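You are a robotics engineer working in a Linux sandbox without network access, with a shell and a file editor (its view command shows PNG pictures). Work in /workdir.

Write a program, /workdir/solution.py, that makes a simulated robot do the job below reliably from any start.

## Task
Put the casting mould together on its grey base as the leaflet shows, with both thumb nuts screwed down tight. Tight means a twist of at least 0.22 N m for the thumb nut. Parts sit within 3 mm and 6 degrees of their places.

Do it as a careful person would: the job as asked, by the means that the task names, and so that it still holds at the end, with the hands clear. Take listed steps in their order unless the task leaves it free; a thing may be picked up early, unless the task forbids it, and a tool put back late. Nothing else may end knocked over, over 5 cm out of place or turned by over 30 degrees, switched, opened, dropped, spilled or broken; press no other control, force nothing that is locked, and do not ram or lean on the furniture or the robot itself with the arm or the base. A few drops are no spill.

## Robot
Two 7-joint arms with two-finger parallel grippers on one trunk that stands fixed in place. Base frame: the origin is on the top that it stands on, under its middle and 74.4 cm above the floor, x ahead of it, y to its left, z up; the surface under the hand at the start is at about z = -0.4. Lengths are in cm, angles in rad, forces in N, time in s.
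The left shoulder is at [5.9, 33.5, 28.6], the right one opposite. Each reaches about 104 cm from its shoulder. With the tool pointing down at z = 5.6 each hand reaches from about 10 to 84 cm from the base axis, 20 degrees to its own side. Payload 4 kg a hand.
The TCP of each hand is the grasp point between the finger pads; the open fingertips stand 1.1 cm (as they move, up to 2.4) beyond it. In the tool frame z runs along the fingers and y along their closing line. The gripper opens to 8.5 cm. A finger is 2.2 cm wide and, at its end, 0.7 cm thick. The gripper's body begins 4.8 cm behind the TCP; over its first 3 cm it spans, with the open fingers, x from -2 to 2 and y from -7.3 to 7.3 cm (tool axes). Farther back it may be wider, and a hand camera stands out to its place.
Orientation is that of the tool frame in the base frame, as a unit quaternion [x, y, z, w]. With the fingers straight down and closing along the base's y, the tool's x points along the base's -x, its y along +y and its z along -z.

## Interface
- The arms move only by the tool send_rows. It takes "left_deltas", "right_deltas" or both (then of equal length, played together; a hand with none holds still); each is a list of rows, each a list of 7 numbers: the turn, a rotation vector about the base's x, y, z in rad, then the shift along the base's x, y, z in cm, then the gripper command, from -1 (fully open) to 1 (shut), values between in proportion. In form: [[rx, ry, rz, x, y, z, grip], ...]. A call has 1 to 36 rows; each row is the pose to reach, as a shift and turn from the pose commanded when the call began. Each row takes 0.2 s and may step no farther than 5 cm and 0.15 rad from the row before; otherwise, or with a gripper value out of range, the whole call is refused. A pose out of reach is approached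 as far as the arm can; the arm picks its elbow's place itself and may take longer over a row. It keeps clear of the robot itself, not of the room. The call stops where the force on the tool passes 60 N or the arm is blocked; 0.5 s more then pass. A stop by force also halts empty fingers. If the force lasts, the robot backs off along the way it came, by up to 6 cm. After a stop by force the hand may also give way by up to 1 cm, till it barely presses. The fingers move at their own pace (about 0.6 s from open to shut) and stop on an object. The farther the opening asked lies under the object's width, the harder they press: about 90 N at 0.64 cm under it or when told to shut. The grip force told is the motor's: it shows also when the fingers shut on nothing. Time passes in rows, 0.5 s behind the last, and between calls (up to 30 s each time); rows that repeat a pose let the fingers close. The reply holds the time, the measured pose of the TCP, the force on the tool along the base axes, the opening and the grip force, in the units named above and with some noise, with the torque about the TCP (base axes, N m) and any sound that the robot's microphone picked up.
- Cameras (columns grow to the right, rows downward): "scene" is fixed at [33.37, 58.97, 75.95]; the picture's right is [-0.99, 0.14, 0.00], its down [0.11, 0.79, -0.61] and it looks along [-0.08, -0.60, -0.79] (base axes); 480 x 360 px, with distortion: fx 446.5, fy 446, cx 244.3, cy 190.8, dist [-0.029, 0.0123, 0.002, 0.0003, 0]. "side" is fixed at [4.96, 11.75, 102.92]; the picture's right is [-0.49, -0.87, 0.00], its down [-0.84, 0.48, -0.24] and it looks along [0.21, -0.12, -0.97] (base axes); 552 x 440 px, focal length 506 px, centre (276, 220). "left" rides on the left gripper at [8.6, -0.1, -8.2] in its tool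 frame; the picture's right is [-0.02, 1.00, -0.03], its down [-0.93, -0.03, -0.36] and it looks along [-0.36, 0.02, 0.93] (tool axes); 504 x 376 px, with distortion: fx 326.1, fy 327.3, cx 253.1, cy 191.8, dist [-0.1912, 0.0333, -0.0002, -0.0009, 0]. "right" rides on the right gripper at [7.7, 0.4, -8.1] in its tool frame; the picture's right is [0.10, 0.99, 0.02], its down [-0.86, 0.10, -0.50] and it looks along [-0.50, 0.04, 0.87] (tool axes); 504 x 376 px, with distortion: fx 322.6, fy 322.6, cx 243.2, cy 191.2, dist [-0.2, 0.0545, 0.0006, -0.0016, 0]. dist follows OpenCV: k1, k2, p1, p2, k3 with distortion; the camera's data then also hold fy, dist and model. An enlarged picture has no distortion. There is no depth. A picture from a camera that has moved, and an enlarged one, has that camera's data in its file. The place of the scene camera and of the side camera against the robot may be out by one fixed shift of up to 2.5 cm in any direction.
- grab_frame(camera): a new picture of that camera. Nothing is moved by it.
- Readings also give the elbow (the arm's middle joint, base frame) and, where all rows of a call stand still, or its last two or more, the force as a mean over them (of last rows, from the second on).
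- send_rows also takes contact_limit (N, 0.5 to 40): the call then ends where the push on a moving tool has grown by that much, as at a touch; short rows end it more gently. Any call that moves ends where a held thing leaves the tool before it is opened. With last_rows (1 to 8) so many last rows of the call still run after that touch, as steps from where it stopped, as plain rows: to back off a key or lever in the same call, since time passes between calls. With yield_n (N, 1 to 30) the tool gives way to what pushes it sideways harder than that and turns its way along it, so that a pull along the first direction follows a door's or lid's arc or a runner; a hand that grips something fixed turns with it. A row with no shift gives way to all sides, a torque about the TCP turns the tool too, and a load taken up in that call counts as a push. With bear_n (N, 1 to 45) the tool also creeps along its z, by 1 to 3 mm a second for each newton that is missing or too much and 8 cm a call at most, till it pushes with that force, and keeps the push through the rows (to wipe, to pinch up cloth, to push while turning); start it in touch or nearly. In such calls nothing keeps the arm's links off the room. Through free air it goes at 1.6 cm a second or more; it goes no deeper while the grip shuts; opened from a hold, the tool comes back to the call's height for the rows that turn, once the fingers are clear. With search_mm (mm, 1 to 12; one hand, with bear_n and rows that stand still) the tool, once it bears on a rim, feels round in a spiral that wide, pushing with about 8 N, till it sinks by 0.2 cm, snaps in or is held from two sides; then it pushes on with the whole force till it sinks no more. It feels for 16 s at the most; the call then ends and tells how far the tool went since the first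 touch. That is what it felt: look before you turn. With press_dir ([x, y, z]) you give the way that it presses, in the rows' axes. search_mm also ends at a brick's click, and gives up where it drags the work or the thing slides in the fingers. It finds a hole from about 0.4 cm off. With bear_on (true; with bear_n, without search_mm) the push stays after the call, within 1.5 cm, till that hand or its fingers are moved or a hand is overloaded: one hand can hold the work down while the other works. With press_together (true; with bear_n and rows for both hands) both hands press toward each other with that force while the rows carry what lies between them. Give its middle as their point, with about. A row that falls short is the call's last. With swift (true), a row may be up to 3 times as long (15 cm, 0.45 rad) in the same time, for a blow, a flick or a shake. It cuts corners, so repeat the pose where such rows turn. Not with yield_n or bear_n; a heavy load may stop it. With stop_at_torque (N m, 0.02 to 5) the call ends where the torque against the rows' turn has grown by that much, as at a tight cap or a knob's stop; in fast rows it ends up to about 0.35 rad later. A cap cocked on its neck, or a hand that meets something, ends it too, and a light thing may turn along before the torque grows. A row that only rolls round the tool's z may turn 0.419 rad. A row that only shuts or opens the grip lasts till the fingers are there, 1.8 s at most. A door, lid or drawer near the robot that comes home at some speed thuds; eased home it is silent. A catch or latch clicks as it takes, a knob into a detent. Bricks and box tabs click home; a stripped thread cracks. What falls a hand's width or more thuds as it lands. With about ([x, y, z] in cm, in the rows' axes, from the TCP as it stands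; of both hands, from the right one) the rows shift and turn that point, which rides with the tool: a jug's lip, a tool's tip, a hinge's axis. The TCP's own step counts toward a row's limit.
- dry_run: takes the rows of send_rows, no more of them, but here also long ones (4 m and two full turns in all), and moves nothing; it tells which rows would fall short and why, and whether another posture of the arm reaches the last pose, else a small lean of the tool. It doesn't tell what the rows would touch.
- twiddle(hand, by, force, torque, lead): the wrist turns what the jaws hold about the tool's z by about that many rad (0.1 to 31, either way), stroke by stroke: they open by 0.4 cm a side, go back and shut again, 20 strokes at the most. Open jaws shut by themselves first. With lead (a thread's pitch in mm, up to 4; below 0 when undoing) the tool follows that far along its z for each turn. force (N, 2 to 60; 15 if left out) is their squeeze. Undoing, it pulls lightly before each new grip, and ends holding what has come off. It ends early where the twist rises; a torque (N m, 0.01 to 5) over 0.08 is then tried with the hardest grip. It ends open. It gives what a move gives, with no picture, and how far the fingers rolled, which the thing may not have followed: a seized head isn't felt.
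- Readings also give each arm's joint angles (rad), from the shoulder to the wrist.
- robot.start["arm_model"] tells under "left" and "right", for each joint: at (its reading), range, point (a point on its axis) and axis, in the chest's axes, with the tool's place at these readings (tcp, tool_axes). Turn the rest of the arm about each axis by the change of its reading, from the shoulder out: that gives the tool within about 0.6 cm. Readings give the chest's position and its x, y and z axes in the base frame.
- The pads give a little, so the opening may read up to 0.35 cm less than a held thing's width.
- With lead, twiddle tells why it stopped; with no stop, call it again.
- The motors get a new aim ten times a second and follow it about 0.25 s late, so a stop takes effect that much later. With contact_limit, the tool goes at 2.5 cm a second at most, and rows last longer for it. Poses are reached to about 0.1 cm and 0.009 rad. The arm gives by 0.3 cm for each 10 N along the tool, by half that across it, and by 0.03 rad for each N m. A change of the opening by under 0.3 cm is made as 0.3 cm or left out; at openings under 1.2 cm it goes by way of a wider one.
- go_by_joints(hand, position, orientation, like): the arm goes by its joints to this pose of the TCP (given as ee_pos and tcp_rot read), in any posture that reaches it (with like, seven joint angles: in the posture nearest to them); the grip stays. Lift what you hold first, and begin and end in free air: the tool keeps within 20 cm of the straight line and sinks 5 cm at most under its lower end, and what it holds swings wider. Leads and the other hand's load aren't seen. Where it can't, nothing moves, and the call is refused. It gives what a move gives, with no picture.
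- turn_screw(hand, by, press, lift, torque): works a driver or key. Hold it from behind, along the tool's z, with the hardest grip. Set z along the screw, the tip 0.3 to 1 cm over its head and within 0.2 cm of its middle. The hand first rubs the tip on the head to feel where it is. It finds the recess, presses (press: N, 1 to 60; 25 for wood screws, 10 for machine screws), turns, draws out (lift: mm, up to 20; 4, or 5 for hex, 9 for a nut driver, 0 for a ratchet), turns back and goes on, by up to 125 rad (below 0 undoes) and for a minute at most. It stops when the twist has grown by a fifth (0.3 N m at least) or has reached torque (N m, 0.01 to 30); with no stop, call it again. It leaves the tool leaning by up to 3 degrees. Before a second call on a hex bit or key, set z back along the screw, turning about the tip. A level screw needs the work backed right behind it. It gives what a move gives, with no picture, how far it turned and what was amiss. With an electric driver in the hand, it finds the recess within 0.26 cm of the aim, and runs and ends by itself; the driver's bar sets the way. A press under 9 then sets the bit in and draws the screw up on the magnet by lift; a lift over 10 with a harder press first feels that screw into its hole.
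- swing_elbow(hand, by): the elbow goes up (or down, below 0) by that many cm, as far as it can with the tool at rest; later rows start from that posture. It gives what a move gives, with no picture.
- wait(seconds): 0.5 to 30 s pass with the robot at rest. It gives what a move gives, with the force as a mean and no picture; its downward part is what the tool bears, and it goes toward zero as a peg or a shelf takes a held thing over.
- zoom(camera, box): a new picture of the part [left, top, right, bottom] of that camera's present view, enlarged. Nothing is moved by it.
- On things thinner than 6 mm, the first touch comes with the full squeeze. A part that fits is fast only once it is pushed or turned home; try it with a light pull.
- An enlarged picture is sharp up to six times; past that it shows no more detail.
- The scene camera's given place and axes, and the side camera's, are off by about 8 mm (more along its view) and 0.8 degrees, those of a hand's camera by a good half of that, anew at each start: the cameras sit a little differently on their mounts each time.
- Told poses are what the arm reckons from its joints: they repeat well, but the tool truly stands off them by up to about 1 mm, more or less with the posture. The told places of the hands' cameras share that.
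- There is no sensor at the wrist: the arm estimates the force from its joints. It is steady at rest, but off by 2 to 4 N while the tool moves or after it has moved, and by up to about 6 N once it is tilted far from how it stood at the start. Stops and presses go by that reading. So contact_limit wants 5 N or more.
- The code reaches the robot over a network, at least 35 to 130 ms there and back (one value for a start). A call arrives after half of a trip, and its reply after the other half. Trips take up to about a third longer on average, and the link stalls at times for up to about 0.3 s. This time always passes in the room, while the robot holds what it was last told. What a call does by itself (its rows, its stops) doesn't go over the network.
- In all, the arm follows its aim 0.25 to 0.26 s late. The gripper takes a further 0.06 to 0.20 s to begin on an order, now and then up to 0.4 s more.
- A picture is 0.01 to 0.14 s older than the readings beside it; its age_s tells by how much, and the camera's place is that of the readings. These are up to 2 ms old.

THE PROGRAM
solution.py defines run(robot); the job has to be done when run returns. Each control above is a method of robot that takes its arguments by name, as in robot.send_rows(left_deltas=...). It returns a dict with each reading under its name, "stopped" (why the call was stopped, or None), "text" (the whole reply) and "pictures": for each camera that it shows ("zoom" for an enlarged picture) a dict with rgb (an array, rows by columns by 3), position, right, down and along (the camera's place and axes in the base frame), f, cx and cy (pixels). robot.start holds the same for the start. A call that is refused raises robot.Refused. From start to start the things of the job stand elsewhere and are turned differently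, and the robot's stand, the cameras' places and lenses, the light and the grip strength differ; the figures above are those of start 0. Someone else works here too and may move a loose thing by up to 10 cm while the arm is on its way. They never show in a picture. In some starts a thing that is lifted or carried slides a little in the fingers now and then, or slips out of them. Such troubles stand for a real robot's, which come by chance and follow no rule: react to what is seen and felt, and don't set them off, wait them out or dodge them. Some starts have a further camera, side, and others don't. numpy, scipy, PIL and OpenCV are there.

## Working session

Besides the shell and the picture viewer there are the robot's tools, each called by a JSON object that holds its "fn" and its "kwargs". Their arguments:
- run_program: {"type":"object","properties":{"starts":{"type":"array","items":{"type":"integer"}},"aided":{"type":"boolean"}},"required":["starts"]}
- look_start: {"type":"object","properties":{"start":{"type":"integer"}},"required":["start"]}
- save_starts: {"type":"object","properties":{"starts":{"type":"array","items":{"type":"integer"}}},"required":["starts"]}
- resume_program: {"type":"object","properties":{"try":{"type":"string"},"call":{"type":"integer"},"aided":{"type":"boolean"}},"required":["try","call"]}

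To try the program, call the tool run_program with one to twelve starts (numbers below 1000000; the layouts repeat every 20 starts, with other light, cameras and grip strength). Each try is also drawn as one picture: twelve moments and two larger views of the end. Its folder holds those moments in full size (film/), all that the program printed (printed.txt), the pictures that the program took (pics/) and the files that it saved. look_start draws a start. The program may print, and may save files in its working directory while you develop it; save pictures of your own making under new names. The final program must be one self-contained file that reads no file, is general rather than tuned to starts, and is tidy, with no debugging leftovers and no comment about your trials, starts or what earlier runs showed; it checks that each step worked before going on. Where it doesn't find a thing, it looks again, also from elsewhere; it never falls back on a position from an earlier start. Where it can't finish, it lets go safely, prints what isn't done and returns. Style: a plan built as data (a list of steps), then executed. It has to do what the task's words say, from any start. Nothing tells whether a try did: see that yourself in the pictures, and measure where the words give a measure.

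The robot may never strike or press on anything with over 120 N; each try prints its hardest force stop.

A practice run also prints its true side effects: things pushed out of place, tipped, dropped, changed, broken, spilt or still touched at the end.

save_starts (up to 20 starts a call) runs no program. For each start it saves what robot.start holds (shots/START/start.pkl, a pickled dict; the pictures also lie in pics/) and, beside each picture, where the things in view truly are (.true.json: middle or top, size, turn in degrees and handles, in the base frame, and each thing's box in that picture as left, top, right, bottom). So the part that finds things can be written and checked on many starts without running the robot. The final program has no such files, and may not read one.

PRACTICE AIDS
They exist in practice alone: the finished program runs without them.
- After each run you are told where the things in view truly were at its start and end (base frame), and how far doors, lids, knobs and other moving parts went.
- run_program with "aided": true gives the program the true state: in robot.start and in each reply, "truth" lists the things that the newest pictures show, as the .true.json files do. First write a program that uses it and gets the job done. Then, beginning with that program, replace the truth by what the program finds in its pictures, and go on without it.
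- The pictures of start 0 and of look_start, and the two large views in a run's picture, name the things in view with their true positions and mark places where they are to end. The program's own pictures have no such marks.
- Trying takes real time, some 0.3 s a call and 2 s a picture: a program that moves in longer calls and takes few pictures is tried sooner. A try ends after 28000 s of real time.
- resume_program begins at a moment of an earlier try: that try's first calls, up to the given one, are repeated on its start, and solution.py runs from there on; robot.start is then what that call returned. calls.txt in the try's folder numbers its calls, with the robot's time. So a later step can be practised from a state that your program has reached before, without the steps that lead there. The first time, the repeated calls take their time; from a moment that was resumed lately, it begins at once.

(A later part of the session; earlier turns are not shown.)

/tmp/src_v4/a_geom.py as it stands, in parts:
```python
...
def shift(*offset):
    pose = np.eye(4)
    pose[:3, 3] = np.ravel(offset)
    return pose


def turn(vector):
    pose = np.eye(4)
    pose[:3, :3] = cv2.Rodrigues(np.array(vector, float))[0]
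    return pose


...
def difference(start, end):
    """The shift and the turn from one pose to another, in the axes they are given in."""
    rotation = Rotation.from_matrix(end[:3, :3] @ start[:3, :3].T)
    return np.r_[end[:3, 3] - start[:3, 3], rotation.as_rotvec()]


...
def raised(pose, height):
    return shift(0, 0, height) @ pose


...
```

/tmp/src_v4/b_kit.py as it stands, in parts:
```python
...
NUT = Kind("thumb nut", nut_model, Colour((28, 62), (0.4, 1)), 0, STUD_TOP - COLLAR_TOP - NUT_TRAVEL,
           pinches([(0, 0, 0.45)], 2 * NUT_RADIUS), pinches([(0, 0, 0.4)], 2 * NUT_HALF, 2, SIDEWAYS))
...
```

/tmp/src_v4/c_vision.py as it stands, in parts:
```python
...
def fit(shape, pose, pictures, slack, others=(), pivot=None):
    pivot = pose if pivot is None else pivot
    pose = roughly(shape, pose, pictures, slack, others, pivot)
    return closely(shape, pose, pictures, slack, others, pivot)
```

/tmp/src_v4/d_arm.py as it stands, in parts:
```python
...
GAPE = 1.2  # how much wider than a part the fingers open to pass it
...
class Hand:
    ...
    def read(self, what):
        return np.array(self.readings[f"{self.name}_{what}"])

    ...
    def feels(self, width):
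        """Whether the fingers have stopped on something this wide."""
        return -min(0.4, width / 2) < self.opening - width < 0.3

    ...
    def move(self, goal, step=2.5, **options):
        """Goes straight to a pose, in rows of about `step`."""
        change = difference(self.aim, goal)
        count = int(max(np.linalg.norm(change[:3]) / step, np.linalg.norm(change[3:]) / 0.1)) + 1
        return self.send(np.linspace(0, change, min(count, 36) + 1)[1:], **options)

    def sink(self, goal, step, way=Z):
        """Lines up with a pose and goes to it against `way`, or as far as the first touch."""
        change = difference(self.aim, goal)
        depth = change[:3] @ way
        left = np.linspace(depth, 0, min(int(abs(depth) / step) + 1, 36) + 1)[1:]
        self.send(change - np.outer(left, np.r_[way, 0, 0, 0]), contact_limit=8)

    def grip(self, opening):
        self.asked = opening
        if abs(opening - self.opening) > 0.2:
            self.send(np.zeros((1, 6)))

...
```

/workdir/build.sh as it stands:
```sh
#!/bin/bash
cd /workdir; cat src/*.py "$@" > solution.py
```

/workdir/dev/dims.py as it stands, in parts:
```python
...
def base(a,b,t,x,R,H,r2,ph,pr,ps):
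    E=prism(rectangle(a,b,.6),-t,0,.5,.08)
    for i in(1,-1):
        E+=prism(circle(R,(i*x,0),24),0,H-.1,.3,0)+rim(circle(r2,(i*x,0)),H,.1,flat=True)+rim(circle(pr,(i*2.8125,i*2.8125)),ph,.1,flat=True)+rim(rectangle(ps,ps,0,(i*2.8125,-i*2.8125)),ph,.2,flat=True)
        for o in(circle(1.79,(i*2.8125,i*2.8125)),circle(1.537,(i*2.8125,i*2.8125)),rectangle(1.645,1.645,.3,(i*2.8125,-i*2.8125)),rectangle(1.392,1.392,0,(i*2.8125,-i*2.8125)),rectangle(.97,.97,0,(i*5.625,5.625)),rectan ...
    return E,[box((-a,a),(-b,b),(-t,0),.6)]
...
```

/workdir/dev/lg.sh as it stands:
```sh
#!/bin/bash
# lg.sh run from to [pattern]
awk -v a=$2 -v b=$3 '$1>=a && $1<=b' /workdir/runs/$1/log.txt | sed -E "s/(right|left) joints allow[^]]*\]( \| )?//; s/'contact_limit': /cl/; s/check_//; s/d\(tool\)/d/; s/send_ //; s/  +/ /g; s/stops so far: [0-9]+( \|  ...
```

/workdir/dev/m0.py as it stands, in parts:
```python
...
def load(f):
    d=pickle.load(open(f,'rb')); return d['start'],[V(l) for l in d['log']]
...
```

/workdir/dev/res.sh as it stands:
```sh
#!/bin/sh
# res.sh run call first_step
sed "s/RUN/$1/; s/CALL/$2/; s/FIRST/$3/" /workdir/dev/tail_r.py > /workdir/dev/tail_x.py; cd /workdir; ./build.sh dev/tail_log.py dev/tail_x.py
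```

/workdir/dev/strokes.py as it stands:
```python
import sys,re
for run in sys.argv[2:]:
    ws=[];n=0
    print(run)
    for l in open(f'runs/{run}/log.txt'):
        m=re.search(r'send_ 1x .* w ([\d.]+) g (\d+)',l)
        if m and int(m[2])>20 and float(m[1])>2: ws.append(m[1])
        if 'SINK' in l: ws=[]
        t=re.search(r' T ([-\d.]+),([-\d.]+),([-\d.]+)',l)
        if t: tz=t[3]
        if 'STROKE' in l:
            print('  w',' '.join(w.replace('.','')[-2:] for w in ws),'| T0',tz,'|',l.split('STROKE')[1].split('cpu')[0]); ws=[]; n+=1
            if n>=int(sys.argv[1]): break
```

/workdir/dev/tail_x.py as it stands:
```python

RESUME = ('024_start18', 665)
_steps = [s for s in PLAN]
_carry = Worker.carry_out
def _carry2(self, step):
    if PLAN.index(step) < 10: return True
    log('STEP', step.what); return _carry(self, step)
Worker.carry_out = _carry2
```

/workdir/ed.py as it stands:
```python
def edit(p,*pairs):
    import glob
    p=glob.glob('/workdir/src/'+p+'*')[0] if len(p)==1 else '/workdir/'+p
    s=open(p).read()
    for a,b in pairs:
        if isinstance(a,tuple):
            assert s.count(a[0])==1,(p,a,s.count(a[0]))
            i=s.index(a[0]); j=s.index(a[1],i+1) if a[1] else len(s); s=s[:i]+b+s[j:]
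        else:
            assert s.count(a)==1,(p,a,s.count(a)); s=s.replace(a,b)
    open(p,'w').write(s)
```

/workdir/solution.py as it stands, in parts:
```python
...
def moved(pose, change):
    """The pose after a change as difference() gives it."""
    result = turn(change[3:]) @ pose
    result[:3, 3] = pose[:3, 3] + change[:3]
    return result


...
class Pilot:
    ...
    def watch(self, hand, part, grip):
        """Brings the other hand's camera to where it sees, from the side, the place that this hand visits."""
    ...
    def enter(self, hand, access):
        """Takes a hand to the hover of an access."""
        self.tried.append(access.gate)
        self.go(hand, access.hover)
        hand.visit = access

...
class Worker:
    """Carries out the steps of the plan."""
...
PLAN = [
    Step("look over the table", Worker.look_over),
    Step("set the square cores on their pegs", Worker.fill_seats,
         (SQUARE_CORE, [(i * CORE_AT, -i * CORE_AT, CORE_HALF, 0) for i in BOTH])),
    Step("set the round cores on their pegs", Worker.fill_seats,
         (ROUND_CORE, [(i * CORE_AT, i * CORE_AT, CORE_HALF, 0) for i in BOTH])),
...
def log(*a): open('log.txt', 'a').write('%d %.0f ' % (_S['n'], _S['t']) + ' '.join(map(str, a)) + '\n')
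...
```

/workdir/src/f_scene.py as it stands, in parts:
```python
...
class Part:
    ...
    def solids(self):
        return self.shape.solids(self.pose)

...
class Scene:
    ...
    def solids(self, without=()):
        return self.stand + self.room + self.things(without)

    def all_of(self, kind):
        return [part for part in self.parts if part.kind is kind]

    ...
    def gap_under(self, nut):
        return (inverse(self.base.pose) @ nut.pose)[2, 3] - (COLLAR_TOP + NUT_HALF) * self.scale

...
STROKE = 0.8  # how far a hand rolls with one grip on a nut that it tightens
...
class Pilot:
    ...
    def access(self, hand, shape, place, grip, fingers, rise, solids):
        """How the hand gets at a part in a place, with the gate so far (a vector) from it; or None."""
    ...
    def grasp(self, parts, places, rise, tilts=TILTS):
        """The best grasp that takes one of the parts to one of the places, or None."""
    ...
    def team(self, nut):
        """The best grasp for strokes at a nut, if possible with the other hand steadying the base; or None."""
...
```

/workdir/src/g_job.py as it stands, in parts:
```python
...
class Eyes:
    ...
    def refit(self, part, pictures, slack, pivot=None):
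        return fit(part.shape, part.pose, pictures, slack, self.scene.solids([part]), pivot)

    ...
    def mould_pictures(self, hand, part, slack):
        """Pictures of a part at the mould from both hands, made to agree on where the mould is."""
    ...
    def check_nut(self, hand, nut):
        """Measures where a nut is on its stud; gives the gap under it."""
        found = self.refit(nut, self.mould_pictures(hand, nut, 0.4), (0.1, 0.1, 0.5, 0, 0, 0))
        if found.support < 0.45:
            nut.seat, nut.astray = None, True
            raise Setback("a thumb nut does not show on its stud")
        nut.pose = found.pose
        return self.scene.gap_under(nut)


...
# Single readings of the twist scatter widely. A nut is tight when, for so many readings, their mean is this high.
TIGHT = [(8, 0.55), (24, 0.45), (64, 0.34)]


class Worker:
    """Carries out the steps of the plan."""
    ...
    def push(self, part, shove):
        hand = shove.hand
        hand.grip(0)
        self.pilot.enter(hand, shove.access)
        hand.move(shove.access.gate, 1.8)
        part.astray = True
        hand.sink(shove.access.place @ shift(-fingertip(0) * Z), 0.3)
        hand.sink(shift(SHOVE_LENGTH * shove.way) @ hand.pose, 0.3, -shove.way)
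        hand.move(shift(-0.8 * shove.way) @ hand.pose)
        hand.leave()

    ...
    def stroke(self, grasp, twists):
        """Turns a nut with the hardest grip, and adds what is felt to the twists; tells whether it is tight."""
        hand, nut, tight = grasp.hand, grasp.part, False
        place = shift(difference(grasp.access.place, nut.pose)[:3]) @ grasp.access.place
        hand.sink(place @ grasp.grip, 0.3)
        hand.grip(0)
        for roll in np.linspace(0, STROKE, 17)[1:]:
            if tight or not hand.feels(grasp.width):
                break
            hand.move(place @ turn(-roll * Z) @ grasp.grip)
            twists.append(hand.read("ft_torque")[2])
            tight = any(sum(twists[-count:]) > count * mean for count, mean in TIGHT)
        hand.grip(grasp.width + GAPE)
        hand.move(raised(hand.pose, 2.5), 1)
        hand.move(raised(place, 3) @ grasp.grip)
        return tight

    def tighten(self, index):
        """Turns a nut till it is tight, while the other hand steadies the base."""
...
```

```bash
cd /workdir && grep -n "evidence" -B3 -A3 src/c_vision.py | head -60; grep -n "^def fit" -A45 src/c_vision.py
```

```text
136-
137-
138-# support: the share of the edges in view that are found; share: how much of the shape is in view
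139:Fit = namedtuple("Fit", "pose support share evidence", defaults=(0.0, 0.0, 0.0))
140-
141-
142-def traces_of(shape, pose, pictures, others, pivot):
201:def fit(shape, pose, pictures, slack, others=(), pivot=None):
202-    pivot = pose if pivot is None else pivot
203-    pose = roughly(shape, pose, pictures, slack, others, pivot)
204-    return closely(shape, pose, pictures, slack, others, pivot)
205-
```

```bash
cd /workdir && sed -n 150,200p src/c_vision.py && PYTHONPATH=. python3 - <<'EOF'
from ed import edit
edit('g',
('''        found = self.refit(nut, self.mould_pictures(hand, nut, 0.4), (0.1, 0.1, 0.5, 0, 0, 0))
        if found.support < 0.45:
''','''        scene, pictures = self.scene, self.mould_pictures(hand, nut, 0.4)
        found = max((fit(nut.shape, raised(nut.pose, gap - scene.gap_under(nut)), pictures, (0.1, 0.1, 0.4, 0, 0, 0),
                         scene.solids([nut])) for gap in (0.1, 0.7)), key=lambda found: found.support)
        if found.support < 0.45:
'''),
('''        nut.pose = found.pose
        return self.scene.gap_under(nut)
''','''        nut.pose = found.pose
        return scene.gap_under(nut)
'''),
('''TIGHT = [(8, 0.55), (24, 0.45), (64, 0.34)]
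''','''TIGHT = [(8, 0.55), (24, 0.45), (64, 0.34)]
# A weaker grip slips before that. To lift it by this much over the nut's ridges also takes more than the twist asked.
RIDGE = 0.08
'''),
('''        hand.grip(0)
        for roll in np.linspace(0, STROKE, 17)[1:]:
''','''        hand.grip(0)
        openings = [hand.opening]
        for roll in np.linspace(0, STROKE, 17)[1:]:
'''),
('''            tight = any(sum(twists[-count:]) > count * mean for count, mean in TIGHT)
''','''            openings.append(hand.opening)
            tight = (any(sum(twists[-count:]) > count * mean for count, mean in TIGHT)
                     or hand.opening > min(openings) + RIDGE)
'''))
EOF
dev/res.sh 024_start18 665 10
```

```text
def roughly(shape, pose, pictures, slack, others=(), pivot=None):
    """Searches within the slack (shifts and turns in the pivot's axes) for the best pose."""
    pivot = pose if pivot is None else pivot
    traces = traces_of(shape, pose, pictures, others, pivot)
    if not traces:
        return pose
    random, slack = np.random.default_rng(0), np.array(slack, float)
    fields = [edge_field(cv2.GaussianBlur(t.picture.rgb, (0, 0), 0.7)) for t in traces]
    changes = np.r_[np.zeros((1, 6)), random.uniform(-1, 1, (3000, 6)) * slack]
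    for spread in (0.12, 0.06, 0.03):
        scores = 0
        for trace, field in zip(traces, fields):
            some = slice(None, None, len(trace.weights) // 200 + 1)
            flow = trace.flow[some]
            sweep = np.median(np.linalg.norm(flow * slack, axis=(1, 2)))
            field = cv2.GaussianBlur(field, (0, 0), np.clip(0.5 * spread * sweep, 1, 12))
            pixels = trace.pixels[some] + np.tensordot(changes, flow, (1, 2))
            wanted = doubled(trace.normals[some]) * trace.weights[some, None]
            scores = scores + np.tensordot(lookup(field, pixels), wanted)
        scores *= 1 - 0.02 * ((changes / np.maximum(slack, 1e-6)) ** 2).sum(1)
        best = changes[np.argsort(-scores)[:20]]
        changes = np.r_[best, np.repeat(best, 50, 0) + random.normal(0, 0.6, (1000, 6)) * spread * slack]
    return nudged(pose, pivot, best[0])


def closely(shape, pose, pictures, slack, others=(), pivot=None):
    """Draws a pose that is about right onto the edges in the pictures."""
    pivot = pose if pivot is None else pivot
    stiffness = np.diag(1 / np.maximum(slack, 1e-6) ** 2)
    change = np.zeros(6)
    for reach in (0.15, 0.08, 0.05, 0.04):
        traces = traces_of(shape, nudged(pose, pivot, change), pictures, others, pivot)
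        if not traces:
            return Fit(pose)
        windows = [max(1.5, reach * trace.zoom) for trace in traces]
        misses = np.concatenate([t.offsets(w) / w for t, w in zip(traces, windows)])
        rates = np.concatenate([np.einsum("ni,nij->nj", t.normals, t.flow) / w
                                for t, w in zip(traces, windows)])
        weights = np.concatenate([trace.weights for trace in traces])
        misses, step = np.nan_to_num(misses, nan=1e3), np.zeros(6)
        for width in (1.0, 0.7, 0.5, 0.4, 0.4):
            trust = weights / (1 + ((misses - rates @ step) / width) ** 2) ** 2
            step = np.linalg.solve(rates.T * trust @ rates + stiffness,
                                   rates.T @ (trust * misses) - stiffness @ change)
        change += step
    support = np.average(np.abs(misses - rates @ step) < 0.6, weights=weights)
    return Fit(nudged(pose, pivot, change), support, max(trace.share for trace in traces),
               weights.sum() * (support - 0.5))
```

{"fn": "resume_program", "kwargs": {"try": "024_start18", "call": 665, "aided": true}}

```text
start 18: the program ran to its end; ended at 1998 s after 280 calls; force stops 0; side effects: none; picture: runs/035_start18/film.png
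truly, at the start (base frame, cm): mould base middle [26.4, 7.0, 3.8], turned -90.0 degrees; round core middle [38.1, -12.8, 0.2], turned -71.0 degrees; corner post middle [12.3, -2.4, 2.3], turned -133.0 degrees; square core middle [43.2, -42.0, 0.2], turned -16.0 degrees; corner post middle [41.4, -8.0, 2.3], turned 113.0 degrees; square core middle [45.7, -16.8, 0.2], turned -73.0 degrees; corner post middle [16.9, -29.6, 2.3], turned 11.0 degrees; round core middle [16.8, -43.4, 0.2], turned 40.0 degrees; corner post middle [13.3, -9.8, 2.3], turned 39.0 degrees; mould wall middle [16.8, 29.8, 2.5], turned 95.0 degrees; mould wall middle [20.5, 30.1, 2.5], turned 95.0 degrees; mould wall middle [24.1, 30.4, 2.5], turned 95.0 degrees; mould wall middle [27.8, 30.7, 2.5], turned 95.0 degrees; blue divider middle [35.2, 31.3, 2.5], turned 95.0 degrees; yellow divider middle [31.5, 31.0, 2.5], turned 95.0 degrees; pouring collar middle [26.0, -20.4, -0.4], turned -73.0 degrees
truly, at the end (base frame, cm): mould base middle [26.4, 7.0, 3.8], turned -91.0 degrees; round core middle [29.4, 3.9, 2.5], turned -28.0 degrees; corner post middle [32.7, 13.2, 3.3], turned -91.0 degrees; square core middle [29.6, 10.1, 2.5], turned 89.0 degrees; corner post middle [20.0, 0.9, 3.3], turned 89.0 degrees; square core middle [23.1, 3.9, 2.5], turned -91.0 degrees; corner post middle [20.2, 13.3, 3.3], turned 179.0 degrees; round core middle [23.3, 10.2, 2.5], turned -71.0 degrees; corner post middle [32.5, 0.7, 3.3], turned 88.0 degrees; mould wall middle [26.5, 13.3, 3.9], turned 179.0 degrees; mould wall middle [32.7, 7.0, 3.9], turned 89.0 degrees; mould wall middle [20.2, 7.1, 3.9], turned 89.0 degrees; mould wall middle [26.3, 0.8, 3.9], turned 0.0 degrees; blue divider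 middle [26.5, 7.1, 3.9], turned 89.0 degrees; yellow divider middle [26.5, 7.1, 3.9], turned 179.0 degrees; pouring collar middle [26.3, 7.0, 7.0], turned -91.0 degrees
draw both nuts snug: a thumb nut does not show on its stud
The mould is put together, with both thumb nuts tight.
```

```bash
cd /workdir; python3 dev/strokes.py 14 035_start18; grep "TEAM\|NUTGAP\|check_nut" runs/035_start18/log.txt | cut -c1-110 | tr '\n' ';' | cut -c1-2600; echo; dev/lg.sh 024_start18 585 630 "GRASP|fit (loose|held|seated)|twidd" 150
```

```text
035_start18
  w 04 04 04 04 07 07 04 04 01 94 94 01 01 01 01 04 | T0 -0.10 |  True n 15 mean 0.21: 2,2,2,2,-0,1,-0,-2,0,3,6,4,3,6,4 
  w 01 01 01 01 01 01 01 01 01 01 01 01 01 01 01 01 01 | T0 -0.13 |  False n 16 mean 0.05: -0,0,0,-1,2,1,0,1,0,-0,-0,1,1,1,0,1 
  w 07 04 04 01 01 94 94 94 94 94 94 94 94 94 01 01 01 | T0 -0.12 |  False n 32 mean 0.08: 1,-1,-2,-1,1,0,-1,2,1,2,2,3,1,1,2,2 
  w 07 04 04 01 01 94 01 01 01 01 01 01 01 04 | T0 -0.10 |  True n 45 mean 0.12: 1,2,2,1,1,-2,-2,0,2,2,3,1,2,2,3,1 
  w 04 04 07 04 04 04 01 94 94 01 04 | T0 0.09 |  True n 10 mean 0.14: 1,1,2,0,-0,-1,-0,3,5,3 
766 1505 NUTGAP 0.801 cpu 0.9;776 1720 NUTGAP -0.038 cpu 0.8;781 1729 NUTGAP 0.082 cpu 0.8;788 1772 NUTGAP 0.056 cpu 0.8;788 1772 TEAM left cost 2.20 (1.45) tilt 0 w 3.1 from 26.4,16.7,8.2 6.1 brace 33.9,-3.6,2.4 cpu 3.0;796 1791 NUTGAP -0.022 cpu 0.8;823 1826 TEAM right cost 0.71 (0.63) tilt 0 w 3.1 from 26.2,-2.6,8.5 5.5 brace 34.2,17.5,2.5 cpu 3.9;830 1844 NUTGAP 0.128 cpu 0.8;857 1876 NUTGAP 0.114 cpu 0.8;880 1898 NUTGAP 0.114 cpu 0.8;901 1921 TEAM left cost 2.07 (1.41) tilt 0 w 3.1 from 26.4,16.7,8.3 6.0 brace 34.0,-3.6,2.4 cpu 2.9;908 1935 NUTGAP -0.028 cpu 0.8;937 1982 NUTGAP -0.033 cpu 0.7;942 1990 NUTGAP 0.026 cpu 0.7;

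586 991 fit held nut 0.75/0.78 d -9,4,2 -4,22,3
591 996 fit held nut 0.70/0.73 d -5,2,2 -2,16,-1
596 1001 fit held nut 0.70/0.72 d -6,2,-6 -7,34,-3
601 1006 fit held nut 0.66/0.73 d -15,-3,8 -6,26,0
606 1011 fit held nut 0.72/0.76 d -4,1,16 6,20,4
611 1016 fit held nut 0.70/0.75 d 2,1,-2 -7,21,-1
616 1021 fit held nut 0.71/0.75 d 5,1,4 -7,23,5
621 1026 fit held nut 0.64/0.76 d -8,1,14 -11,18,-4
624 1067 R twidd {'by': 6.283185307179586, 'torque': 0.07, 'lead': 1.2735625480972907} -> 26.51,16.76,11.69 F 0,0,-1 w 4.50 g 0 T 0.00,0.14,0.01 finge
627 1068 fit seated nut 0.69/1.00 d -11,-2,-5 25,14,0
```

```bash
cd /workdir && PYTHONPATH=. python3 - <<'EOF'
from ed import edit
edit('g',
(('''# Single readings of the twist scatter widely.''','''class Worker:'''),
'''# Single readings of the twist scatter widely. A nut is tight when, for so many readings, their mean is this high.
TIGHT = [(8, 0.55), (24, 0.45), (64, 0.34)]
# A weak grip slips before that. A nut is tight as well if, in so many strokes, its ridges force the fingers apart.
SLIPS, RIDGE = 3, 0.08


def firm(twists):
    return any(sum(twists[-count:]) > count * mean for count, mean in TIGHT)


'''),
(('''    def stroke(self, grasp, twists):''','''    def tighten(self, index):'''),
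'''    def stroke(self, grasp, twists):
        """Turns a nut with the hardest grip, and adds what is felt to the twists; tells whether the grip slipped."""
        hand, nut = grasp.hand, grasp.part
        place = shift(difference(grasp.access.place, nut.pose)[:3]) @ grasp.access.place
        hand.sink(place @ grasp.grip, 0.3)
        hand.grip(0)
        openings = [hand.opening]
        for roll in np.linspace(0, STROKE, 17)[1:]:
            if firm(twists) or not hand.feels(grasp.width):
                break
            hand.move(place @ turn(-roll * Z) @ grasp.grip)
            twists.append(hand.read("ft_torque")[2])
            openings.append(hand.opening)
        hand.grip(grasp.width + GAPE)
        hand.move(raised(hand.pose, 2.5), 1)
        hand.move(raised(place, 3) @ grasp.grip)
        return max(openings - np.minimum.accumulate(openings)) > RIDGE

'''),
('''        nut, planned, twists = self.scene.all_of(NUT)[index], self.scene.base.pose, []
''','''        nut, planned, twists, slips = self.scene.all_of(NUT)[index], self.scene.base.pose, [], 0
'''),
('''        for _ in range(10):
            if self.stroke(team.grasp, twists):
                return
''','''        for _ in range(14):
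            slips += self.stroke(team.grasp, twists)
            if firm(twists) or slips == SLIPS:
                return
'''))
EOF
dev/lg.sh 024_start18 570 645 . 170 | grep -v "fit [rl] M"
```

```text
571 975 fit held nut 0.70/0.73 d -5,-1,2 -1,17,-0
572 977 R 2x 0.21,-0.02,-0.42 -> 26.83,16.65,11.97 F 1,1,0 w 2.94 g 41 
573 979 R 7x -0.02,-0.02,-1.12 {cl8} -> 26.84,16.66,11.55 F 2,2,2 w 3.01 g 42 T -0.40,0.46,0.02 stopped in row 7 (right hand): the force on the tool changed by as much as
573 979 SINK 6,6,68 stop F 2,2,2
574 980 R 3x 0.00,0.00,1.00 -> 26.81,16.59,12.60 F 2,-1,-4 w 3.01 g 42 
576 980 fit held nut 0.70/0.78 d -25,1,1 17,-196,-6
577 982 R 2x -0.32,0.01,-0.37 -> 26.57,16.55,12.21 F 3,-0,1 w 3.01 g 41 
578 984 R 9x -0.03,0.04,-1.28 {cl8} -> 26.47,16.69,11.45 F 1,-0,1 w 2.94 g 41 T 0.02,0.34,0.10 stopped in row 9 (right hand): the force on the tool changed by as much as 
578 984 SINK -3,6,53 stop F 1,-0,1
579 985 R 3x 0.00,0.00,1.00 -> 26.46,16.67,12.47 F 1,-0,-1 w 2.94 g 42 
581 985 fit held nut 0.70/0.74 d 5,-4,0 10,41,5
582 987 R 2x 0.15,0.07,-0.36 -> 26.62,16.71,12.07 F 0,-1,0 w 2.94 g 41 
583 990 R 7x -0.00,0.02,-1.11 {cl8} -> 26.59,16.70,11.45 F 1,2,1 w 3.01 g 42 T -0.26,0.15,-0.10 stopped in row 7 (right hand): the force on the tool changed by as much as
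583 990 SINK -2,-5,48 stop F 1,2,1
584 991 R 3x 0.00,0.00,1.00 -> 26.59,16.68,12.50 F 2,2,-1 w 3.01 g 42 
586 991 fit held nut 0.75/0.78 d -9,4,2 -4,22,3
587 992 R 2x 0.13,-0.06,-0.39 -> 26.70,16.63,12.03 F -1,2,-0 w 3.01 g 42 
588 995 R 7x 0.01,0.00,-1.05 {cl8} -> 26.71,16.69,11.46 F 1,1,2 w 2.94 g 42 T -0.15,0.06,0.07 stopped in row 7 (right hand): the force on the tool changed by as much as w
588 995 SINK -1,6,46 stop F 1,1,2
589 996 R 3x 0.00,0.00,1.00 -> 26.72,16.70,12.51 F 2,0,-3 w 2.94 g 42 
591 996 fit held nut 0.70/0.73 d -5,2,2 -2,16,-1
592 998 R 2x 0.24,0.03,-0.43 -> 27.08,16.69,11.98 F -0,-1,-0 w 2.94 g 42 
593 1000 R 7x -0.06,0.02,-1.02 {cl8} -> 26.90,16.69,11.51 F 0,-1,-0 w 2.94 g 42 T 0.00,0.22,-0.05 stopped in row 7 (right hand): the force on the tool changed by as much 
593 1000 SINK -6,-3,51 stop F 0,-1,-0
594 1001 R 3x 0.00,0.00,1.00 -> 26.95,16.72,12.47 F 1,1,0 w 2.94 g 42 
596 1001 fit held nut 0.70/0.72 d -6,2,-6 -7,34,-3
597 1003 R 2x 0.16,0.12,-0.42 -> 27.08,16.91,12.08 F 2,-0,0 w 2.94 g 42 
598 1005 R 7x 0.00,-0.04,-1.11 {cl8} -> 27.13,16.75,11.55 F 1,-0,-0 w 2.94 g 42 T 0.09,0.11,0.03 stopped in row 7 (right hand): the force on the tool changed by as much a
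598 1005 SINK 5,-7,59 stop F 1,-0,-0
599 1006 R 3x 0.00,0.00,1.00 -> 27.08,16.78,12.51 F 0,1,-1 w 2.94 g 43 
601 1006 fit held nut 0.66/0.73 d -15,-3,8 -6,26,0
602 1008 R 2x 0.14,0.10,-0.31 -> 27.24,16.90,12.23 F -0,-1,-1 w 2.94 g 42 
603 1010 R 8x 0.00,-0.02,-1.19 {cl8} -> 27.19,16.74,11.67 F 0,1,-2 w 2.94 g 42 T -0.26,-0.01,0.00 stopped in row 5 (right hand): the force on the tool changed by as much 
603 1010 SINK -6,-12,63 stop F 0,1,-2
604 1011 R 3x 0.00,0.00,1.00 -> 27.21,16.88,12.73 F 2,0,-1 w 2.94 g 42 
606 1011 fit held nut 0.72/0.76 d -4,1,16 6,20,4
607 1013 R 2x 0.01,0.05,-0.31 -> 27.31,16.88,12.41 F 0,0,0 w 2.94 g 42 
608 1015 R 8x -0.04,-0.01,-1.24 {cl8} -> 27.23,16.78,11.67 F 2,1,3 w 2.94 g 42 T -0.24,0.31,-0.02 stopped in row 8 (right hand): the force on the tool changed by as much 
608 1015 SINK 2,-7,52 stop F 2,1,3
609 1016 R 3x 0.00,0.00,1.00 -> 27.14,16.97,12.69 F 1,-1,-1 w 2.94 g 42 
611 1016 fit held nut 0.70/0.75 d 2,1,-2 -7,21,-1
612 1018 R 2x 0.01,-0.07,-0.42 -> 27.22,16.87,12.25 F 0,-1,-1 w 2.94 g 42 
613 1020 R 7x -0.01,-0.04,-1.12 {cl8} -> 27.19,16.79,11.67 F 2,1,0 w 2.94 g 42 T -0.23,0.38,0.07 stopped in row 5 (right hand): the force on the tool changed by as much a
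613 1020 SINK -1,-0,53 stop F 2,1,0
614 1021 R 3x 0.00,0.00,1.00 -> 27.20,16.84,12.66 F 3,-0,-2 w 2.94 g 42 
616 1021 fit held nut 0.71/0.75 d 5,1,4 -7,23,5
617 1023 R 2x 0.04,-0.11,-0.39 -> 27.26,16.65,12.33 F 1,-0,-0 w 2.94 g 42 
618 1025 R 8x -0.01,0.03,-1.15 {cl8} -> 27.21,16.78,11.64 F 0,0,1 w 2.94 g 42 T -0.14,0.14,0.01 stopped in row 8 (right hand): the force on the tool changed by as much as
618 1025 SINK -2,7,49 stop F 0,0,1
619 1026 R 3x 0.00,0.00,1.00 -> 27.25,16.77,12.74 F 2,1,-1 w 2.94 g 42 
621 1026 fit held nut 0.64/0.76 d -8,1,14 -11,18,-4
622 1028 R 2x 0.20,-0.13,-0.35 -> 27.46,16.62,12.31 F 0,1,1 w 2.94 g 42 
623 1030 R 7x -0.02,0.01,-1.08 {cl8} -> 27.34,16.73,11.62 F -1,2,2 w 2.94 g 42 T 0.01,0.15,0.05 stopped in row 6 (right hand): the force on the tool changed by as much as
623 1030 SINK -8,9,38 stop F -1,2,2
624 1067 R twidd {'by': 6.283185307179586, 'torque': 0.07, 'lead': 1.2735625480972907} -> 26.51,16.76,11.69 F 0,0,-1 w 4.50 g 0 T 0.00,0.14,0.01 fingers rolled: 6.283 | s
625 1068 R 4x 0.00,0.00,3.00 -> 26.47,16.73,14.74 F -0,-0,-0 w 4.19 g 0 
627 1068 fit seated nut 0.69/1.00 d -11,-2,-5 25,14,0
628 1070 R 1x -0.14,-0.15,-0.83 -> 26.35,16.58,13.85 F 1,0,1 w 4.19 g 0 
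629 1072 R go_by -> 26.48,16.74,15.00 F -0,1,-0 w 4.19 g 0 q 1.16,0.68,-0.02,1.40,0.01,1.06,-0.80 dq 0.02 
630 1074 L go_by -> 28.79,35.85,26.05 F -1,-2,-3 w 8.53 g 0 q -0.56,0.43,0.00,1.84,-0.32,1.66,-1.79 dq 0.00 
632 1074 fit nut nut 0.70/1.00 d -0,-3,5 -0,0,0
632 1074 NUTGAP 0.752 cpu 0.8
633 1078 R 13x -0.02,0.05,-3.86 {cl8} -> 26.41,16.81,11.13 F 0,-0,1 w 4.19 g 0 T -0.05,0.04,-0.07 
633 1078 SINK -5,2,-1 F 0,-0,1
634 1141 R twidd {'by': 30.0, 'torque': 0.07, 'lead': 1.2735625480972907} -> 26.50,16.82,10.88 F 0,-1,0 w 4.59 g 0 T 0.10,0.15,-0.08 fingers rolled: 15.184 | strokes: 6
635 1200 R twidd {'by': 19.45856281430214, 'torque': 0.07, 'lead': 1.2735625480972907} -> 26.46,16.79,10.53 F 1,-2,0 w 4.50 g 0 T 0.04,0.14,-0.12 fingers rolled: 12.566 |
636 1244 R twidd {'by': 6.89256281430214, 'torque': 0.07, 'lead': 1.2735625480972907} -> 26.48,16.78,10.38 F -0,1,-0 w 4.50 g 0 T -0.31,-0.04,-0.04 fingers rolled: 6.894 
637 1245 R 1x 0.00,0.00,0.00 -> 26.49,16.78,10.38 F -0,1,-0 w 4.19 g 0 
638 1246 R 5x 0.01,-0.01,3.66 -> 26.43,16.73,14.00 F 0,1,-2 w 4.19 g 0 
639 1247 R 1x -0.01,-0.01,1.02 -> 26.51,16.75,15.06 F -1,-1,-0 w 4.19 g 0 
641 1247 fit nut nut 0.73/1.00 d -1,-1,-69 -0,0,0
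641 1247 NUTGAP 0.062 cpu 0.8
642 1250 R go_by -> 26.14,-2.56,14.96 F 0,2,-0 w 4.19 g 0 q 0.95,0.35,-0.03,2.01,0.00,0.78,-0.61 dq 0.03 
643 1253 L go_by -> 28.44,16.63,25.96 F -2,-4,-2 w 8.53 g 0 q -0.07,0.30,0.01,2.04,-0.63,1.42,-2.06 dq 0.01 
645 1253 fit nut nut 0.74/1.00 d 0,0,2 0,-0,-0
645 1253 NUTGAP 0.719 cpu 0.7
```

```bash
cd /workdir && grep -n "NUT_TRAVEL\b" /tmp/src_v3/b_kit.py src/b_kit.py | grep -v "Kind" ; grep -n "STUD_TOP" src/b_kit.py | head -3; for r in runs/018_start{0,3,4} runs/024_start{12,13,16,17,18} runs/03[45]*; do echo -n "$r k=$(grep -o 'k 1\.[0-9]*' $r/log.txt | tail -1): "; awk '/fit check_held nut/{n=1} /SINK/{if(n) printf "%s%s ", $4, ($5=="stop"?"s":""); n=0} /fit check_seated nut/{printf "[seated %s] ", $8; g=1} /NUTGAP/{if(g) printf "gap %s | ", $4; g=0}' $r/log.txt; echo; done
```

```text
/tmp/src_v3/b_kit.py:10:CORE_HALF, NUT_RADIUS, NUT_HALF, NUT_TRAVEL, PITCH = 0.9, 1.21, 0.64, 0.55, 0.1
src/b_kit.py:10:CORE_HALF, NUT_RADIUS, NUT_HALF, NUT_TRAVEL, PITCH = 0.9, 1.21, 0.64, 0.62, 0.1
7:BASE_THICKNESS, STUD_X, STUD_TOP, PEG_TOP = 1.8, 7.568, 5.525, 0.79
23:        edges += prism(circle(0.3, stud, 24), 0, STUD_TOP - 0.08, 0.3, 0.0)
24:        boxes += [column(*stud, 0.3, (0, STUD_TOP)), column(*ring, 0.4, (0, PEG_TOP)),
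runs/018_start0 k=k 1.1555: -4,-1,45s 2,1,28s [seated 10,1,-6] -1,-2,35 [seated -2,-3,-12] gap 0.549 | 
runs/018_start3 k=k 1.2941: -3,-2,54s -2,3,34s [seated 8,5,-13] -2,1,35 [seated 4,-1,-20] gap 0.604 | 
runs/018_start4 k=k 1.3285: -5,1,27s [seated 7,3,0] -1,-4,28 -0,4,27 [seated -0,1,-19] gap 0.547 | 
runs/024_start12 k=k 1.2691: -1,3,56s 3,5,59s -3,1,44s [seated 1,-9,-17] 1,2,46s 3,1,44s [seated 9,-21,-13] gap 0.701 | 
runs/024_start13 k=k 1.2572: -3,-0,38s [seated 13,-0,-18] 1,-4,41s [seated 4,3,-21] gap 0.572 | 
runs/024_start16 k=k 1.2582: -5,-1,51s -4,-1,50s -4,-0,48s -8,-3,50s -8,-11,62s -3,7,47s -2,4,46s -6,-4,49s 1,-1,58s -8,-4,50s 2,-1,52s -13,-15,45s 4,13,48s 6,11,59s -4,4,23 -11,6,46s -1,0,52s -4,3,45s 1,-3,50s 1,2,45s [seated -7,-0,12] 2,-1,34 7,7,50s 0,-3,46s -6,9,44 [seated 4,-1,-20] gap 0.810 | 
runs/024_start17 k=k 1.2078: 1,1,37s [seated 10,4,-12] 2,9,44s [seated 14,-6,-24] gap 0.670 | 
runs/024_start18 k=k 1.2736: -10,-1,63s 3,-7,47s -6,-3,54s 3,-8,46s -3,-3,51s -4,4,51s -1,2,44s [seated 22,4,-5] -0,-0,25s 6,-3,58s -4,-1,53s 6,6,68s -3,6,53s -2,-5,48s -1,6,46s -6,-3,51s 5,-7,59s -6,-12,63s 2,-7,52s -1,-0,53s -2,7,49s -8,9,38s [seated -11,-2,-5] gap 0.752 | 
runs/034_start18 k=: 4,3,33s -3,4,39 [seated -2,1,-14] gap 0.750 | 
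runs/035_start18 k=: 0,3,27s 0,6,46s -4,8,46s -13,10,54s 5,5,43s [seated -2,3,-14] gap 0.801 | 
```

```bash
cd /workdir && ls runs/024_start17/ | grep -i snap | tr '\n' ' '; grep -n "STEP" runs/024_start17/log.txt | tail -8; cat dev/tail_r.py; grep -n "snap" dev/tail_log.py
```

```text
snap_109.pkl snap_124.pkl snap_134.pkl snap_147.pkl snap_157.pkl snap_170.pkl snap_181.pkl snap_196.pkl snap_205.pkl snap_221.pkl snap_231.pkl snap_244.pkl snap_256.pkl snap_271.pkl snap_282.pkl snap_297.pkl snap_308.pkl snap_323.pkl snap_332.pkl snap_349.pkl snap_360.pkl snap_381.pkl snap_390.pkl snap_407.pkl snap_418.pkl snap_434.pkl snap_446.pkl snap_460.pkl snap_469.pkl snap_485.pkl snap_515.pkl snap_52.pkl snap_536.pkl snap_555.pkl snap_62.pkl snap_76.pkl snap_86.pkl snap_99.pkl 
RESUME = ('RUN', CALL)
_steps = [s for s in PLAN]
_carry = Worker.carry_out
def _carry2(self, step):
    if PLAN.index(step) < FIRST: return True
    log('STEP', step.what); return _carry(self, step)
Worker.carry_out = _carry2
40:        _winit(self, R); _restore(self, pickle.load(open('/workdir/runs/%s/snap_%d.pkl' % RESUME, 'rb'))); _S['n'] = RESUME[1]; self.eyes.survey = lambda: None
50:    if fn in ('spot', 'spot_base', '<listcomp>', 'calibrate', 'tumble', 'snap', '__init__', '<genexpr>'): return f
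106:    pickle.dump(_state(), open('snap_%d.pkl' % _S['n'], 'wb')); _stock(self, kind)
```

```bash
cd /workdir && dev/res.sh 024_start17 434 8 && cat >> solution.py <<'EOF'
_offs = [(0.2, 0.0), (0.0, -0.3), (0, 0), (0, 0), (0, 0)]
_low = Worker.lower
def _lower(self, hand, access, entry, sight):
    if hand.load.kind is not NUT or not entry: return _low(self, hand, access, entry, sight)
    part = hand.load
    self.pilot.enter(hand, access); self.pilot.watch(hand, part, hand.hold)
    hand.move(raised(sight(0.7), 1.3) @ hand.hold, 1.0)
    off = _offs.pop(0); log('X offset', off)
    place = moved(sight(0.3), np.r_[off, 0, 0, 0, 0])
    hand.move(raised(place, 0.7) @ hand.hold, 0.3)
    hand.sink(raised(place, -0.3) @ hand.hold, 0.16)
Worker.lower = _lower
del PLAN[10:-1]
EOF
```

```text
(no output)
```

{"fn": "resume_program", "kwargs": {"try": "024_start17", "call": 434, "aided": true}}

```text
start 17: the program ran to its end; ended at 1359 s after 141 calls; force stops 0; side effects: none; picture: runs/036_start17/film.png
truly, at the start (base frame, cm): mould base middle [24.9, 10.5, 4.4], turned -6.0 degrees; round core middle [45.4, 17.7, 1.0], turned -118.0 degrees; corner post middle [38.1, -7.5, 3.0], turned -26.0 degrees; square core middle [40.4, 10.3, 1.0], turned -94.0 degrees; corner post middle [27.2, -32.4, 3.0], turned 133.0 degrees; square core middle [33.3, -29.1, 1.0], turned -11.0 degrees; corner post middle [13.1, -21.7, 3.0], turned -75.0 degrees; round core middle [39.6, -2.2, 1.0], turned -84.0 degrees; corner post middle [2.1, 8.4, 3.0], turned -58.0 degrees; mould wall middle [18.6, 35.7, 3.2], turned 79.0 degrees; mould wall middle [22.1, 35.0, 3.2], turned 79.0 degrees; mould wall middle [25.5, 34.3, 3.2], turned 79.0 degrees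; mould wall middle [28.9, 33.6, 3.2], turned 79.0 degrees; blue divider middle [32.4, 32.9, 3.2], turned 79.0 degrees; yellow divider middle [35.8, 32.2, 3.2], turned -101.0 degrees; pouring collar middle [26.1, -12.5, 0.4], turned -96.0 degrees
truly, at the end (base frame, cm): mould base middle [24.9, 10.5, 4.4], turned -6.0 degrees; round core middle [21.7, 7.9, 3.2], turned -125.0 degrees; corner post middle [30.2, 3.9, 3.9], turned -7.0 degrees; square core middle [22.3, 13.7, 3.2], turned -96.0 degrees; corner post middle [19.7, 17.0, 3.9], turned -96.0 degrees; square core middle [27.6, 7.2, 3.2], turned -6.0 degrees; corner post middle [31.5, 15.7, 3.9], turned -97.0 degrees; round core middle [28.2, 13.1, 3.2], turned -90.0 degrees; corner post middle [18.4, 5.2, 3.9], turned -7.0 degrees; mould wall middle [19.1, 11.1, 4.5], turned -96.0 degrees; mould wall middle [24.3, 4.6, 4.5], turned -6.0 degrees; mould wall middle [25.6, 16.3, 4.5], turned -6.0 degrees; mould wall middle [30.8, 9.8, 4.5], turned 84.0 degrees; blue divider middle [25.0, 10.5, 4.5], turned -6.0 degrees; yellow divider middle [25.0, 10.5, 4.5], turned -96.0 degrees; pouring collar middle [24.9, 10.4, 7.4], turned -7.0 degrees
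start the thumb nuts on the studs: a thumb nut does not sit in its place
The mould is put together, with both thumb nuts tight.
```

```bash
cd /workdir && dev/lg.sh 036_start17 434 600 "X off|SINK|twidd|seated|NUTGAP|SETB|CONFIRM|GRASP|thud" 150
```

```text
434 0 GRASP thumb nut left cost 0.20 (0.00) tilt 0 w 2.9 from 13.3,-15.6,0.8 cpu 0.2
443 727 SINK 3,2,-3 F -0,0,1
451 740 X offset (0.2, 0.0)
455 744 SINK -13,4,34 stop F 0,1,2
456 769 L twidd {'by': 6.283185307179586, 'torque': 0.07, 'lead': 1.207787019465845} -> 34.05,9.51,11.47 F 0,0,-1 w 4.25 g 0 T -0.19,0.03,0.03 fingers
459 770 fit seated nut 0.78/1.00 d 8,-4,-22 9,-28,-0
460 778 GRASP thumb nut right cost 0.26 (0.02) tilt 0 w 2.9 from 35.9,-16.2,0.7 cpu 0.5
466 786 SINK -4,-1,1 F 1,-0,1
476 809 X offset (0.0, -0.3)
480 813 SINK 1,2,48 stop F 1,1,2
481 835 R twidd {'by': 6.283185307179586, 'torque': 0.07, 'lead': 1.207787019465845} -> 15.51,11.34,11.99 F 2,-2,1 w 4.28 g 0 T 0.17,0.38,-0.10 finger
484 836 fit seated nut 0.22/1.00 d -9,-24,28 -12,18,-0
484 836 SETBACK a thumb nut does not sit in its place
502 896 CONFIRM 15.46,12.63,8.99 up 0.58,0.00,0.81 cpu 15.5
502 896 GRASP thumb nut none cpu 0.2
502 896 GRASP thumb nut right cost 1.67 (0.21) tilt 30 w 2.9 from 15.5,12.6,9.0 cpu 1.8
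508 920 SINK 5,-3,-2 F 1,1,2
520 947 SINK -0,2,41 stop F 0,-1,2
523 951 GRASP thumb nut right cost 0.20 (0.04) tilt 0 w 2.9 from 30.0,-9.0,0.8 cpu 0.3
530 961 SINK 1,-1,-1 F 0,-1,3
539 976 X offset (0, 0)
543 980 SINK 1,-6,32 F 0,-1,6
544 1002 R twidd {'by': 6.283185307179586, 'torque': 0.07, 'lead': 1.207787019465845} -> 15.80,11.51,11.46 F 1,0,1 w 4.25 g 0 T 0.00,0.23,0.10 fingers
547 1004 fit seated nut 0.80/1.00 d -1,-2,-3 1,-11,-0
552 1017 NUTGAP 0.658 cpu 1.0
553 1022 SINK -6,-1,2 F 1,-2,2
554 1086 R twidd {'by': 30.0, 'torque': 0.07, 'lead': 1.207787019465845} -> 34.06,9.46,11.15 F 2,-1,2 w 4.25 g 0 T 0.20,0.51,0.04 fingers rolled: 17.4
555 1146 R twidd {'by': 14.172981466511828, 'torque': 0.07, 'lead': 1.207787019465845} -> 34.05,9.41,11.06 F 1,-1,2 w 4.25 g 0 T 0.07,0.27,0.00 finger
556 1167 R twidd {'by': 1.7809814665118289, 'torque': 0.07, 'lead': 1.207787019465845} -> 34.08,9.45,11.10 F 0,-1,1 w 4.25 g 0 T 0.23,0.11,0.02 finger
560 1172 NUTGAP -0.008 cpu 0.8
565 1184 NUTGAP 0.686 cpu 0.8
566 1189 SINK 8,-1,-2 F 0,-1,2
567 1251 R twidd {'by': 30.0, 'torque': 0.07, 'lead': 1.207787019465845} -> 15.92,11.48,11.26 F 0,-1,1 w 4.25 g 0 T 0.14,0.30,-0.09 fingers rolled: 14
568 1323 R twidd {'by': 18.2461727542697, 'torque': 0.07, 'lead': 1.207787019465845} -> 15.92,11.50,11.00 F 1,-1,2 w 4.25 g 0 T 0.35,0.39,0.02 fingers
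569 1346 R twidd {'by': 2.5381727542697003, 'torque': 0.07, 'lead': 1.207787019465845} -> 15.87,11.43,10.92 F 0,-0,2 w 4.25 g 0 T 0.10,0.10,-0.12 fing
573 1352 NUTGAP 0.043 cpu 0.9
```

```bash
cd /workdir && PYTHONPATH=. python3 - <<'EOF'
from ed import edit
edit('g',('''            if reached < 0.15:
''','''            if reached < min(0.15 + 0.06 * misses, 0.28):
'''))
EOF
grep -n "STROKE" dev/tail_log.py; ./build.sh dev/tail_log.py; NUTS=1 timeout 550 python3 dev/mock.py 12 2>&1 | tail -5; rm -rf /tmp/src_v5; cp -r src /tmp/src_v5
```

```text
72:_wrap(Worker, 'stroke', lambda s, r, g, tw: 'STROKE %s n %d mean %.2f: %s' % (r, len(tw), np.mean(tw[-16:] or 0), f2(np.array(tw[-16:]) * 10, 0)))
The mould is put together, with both thumb nuts tight.
12 robot 658s cpu 17s seated 17 
```

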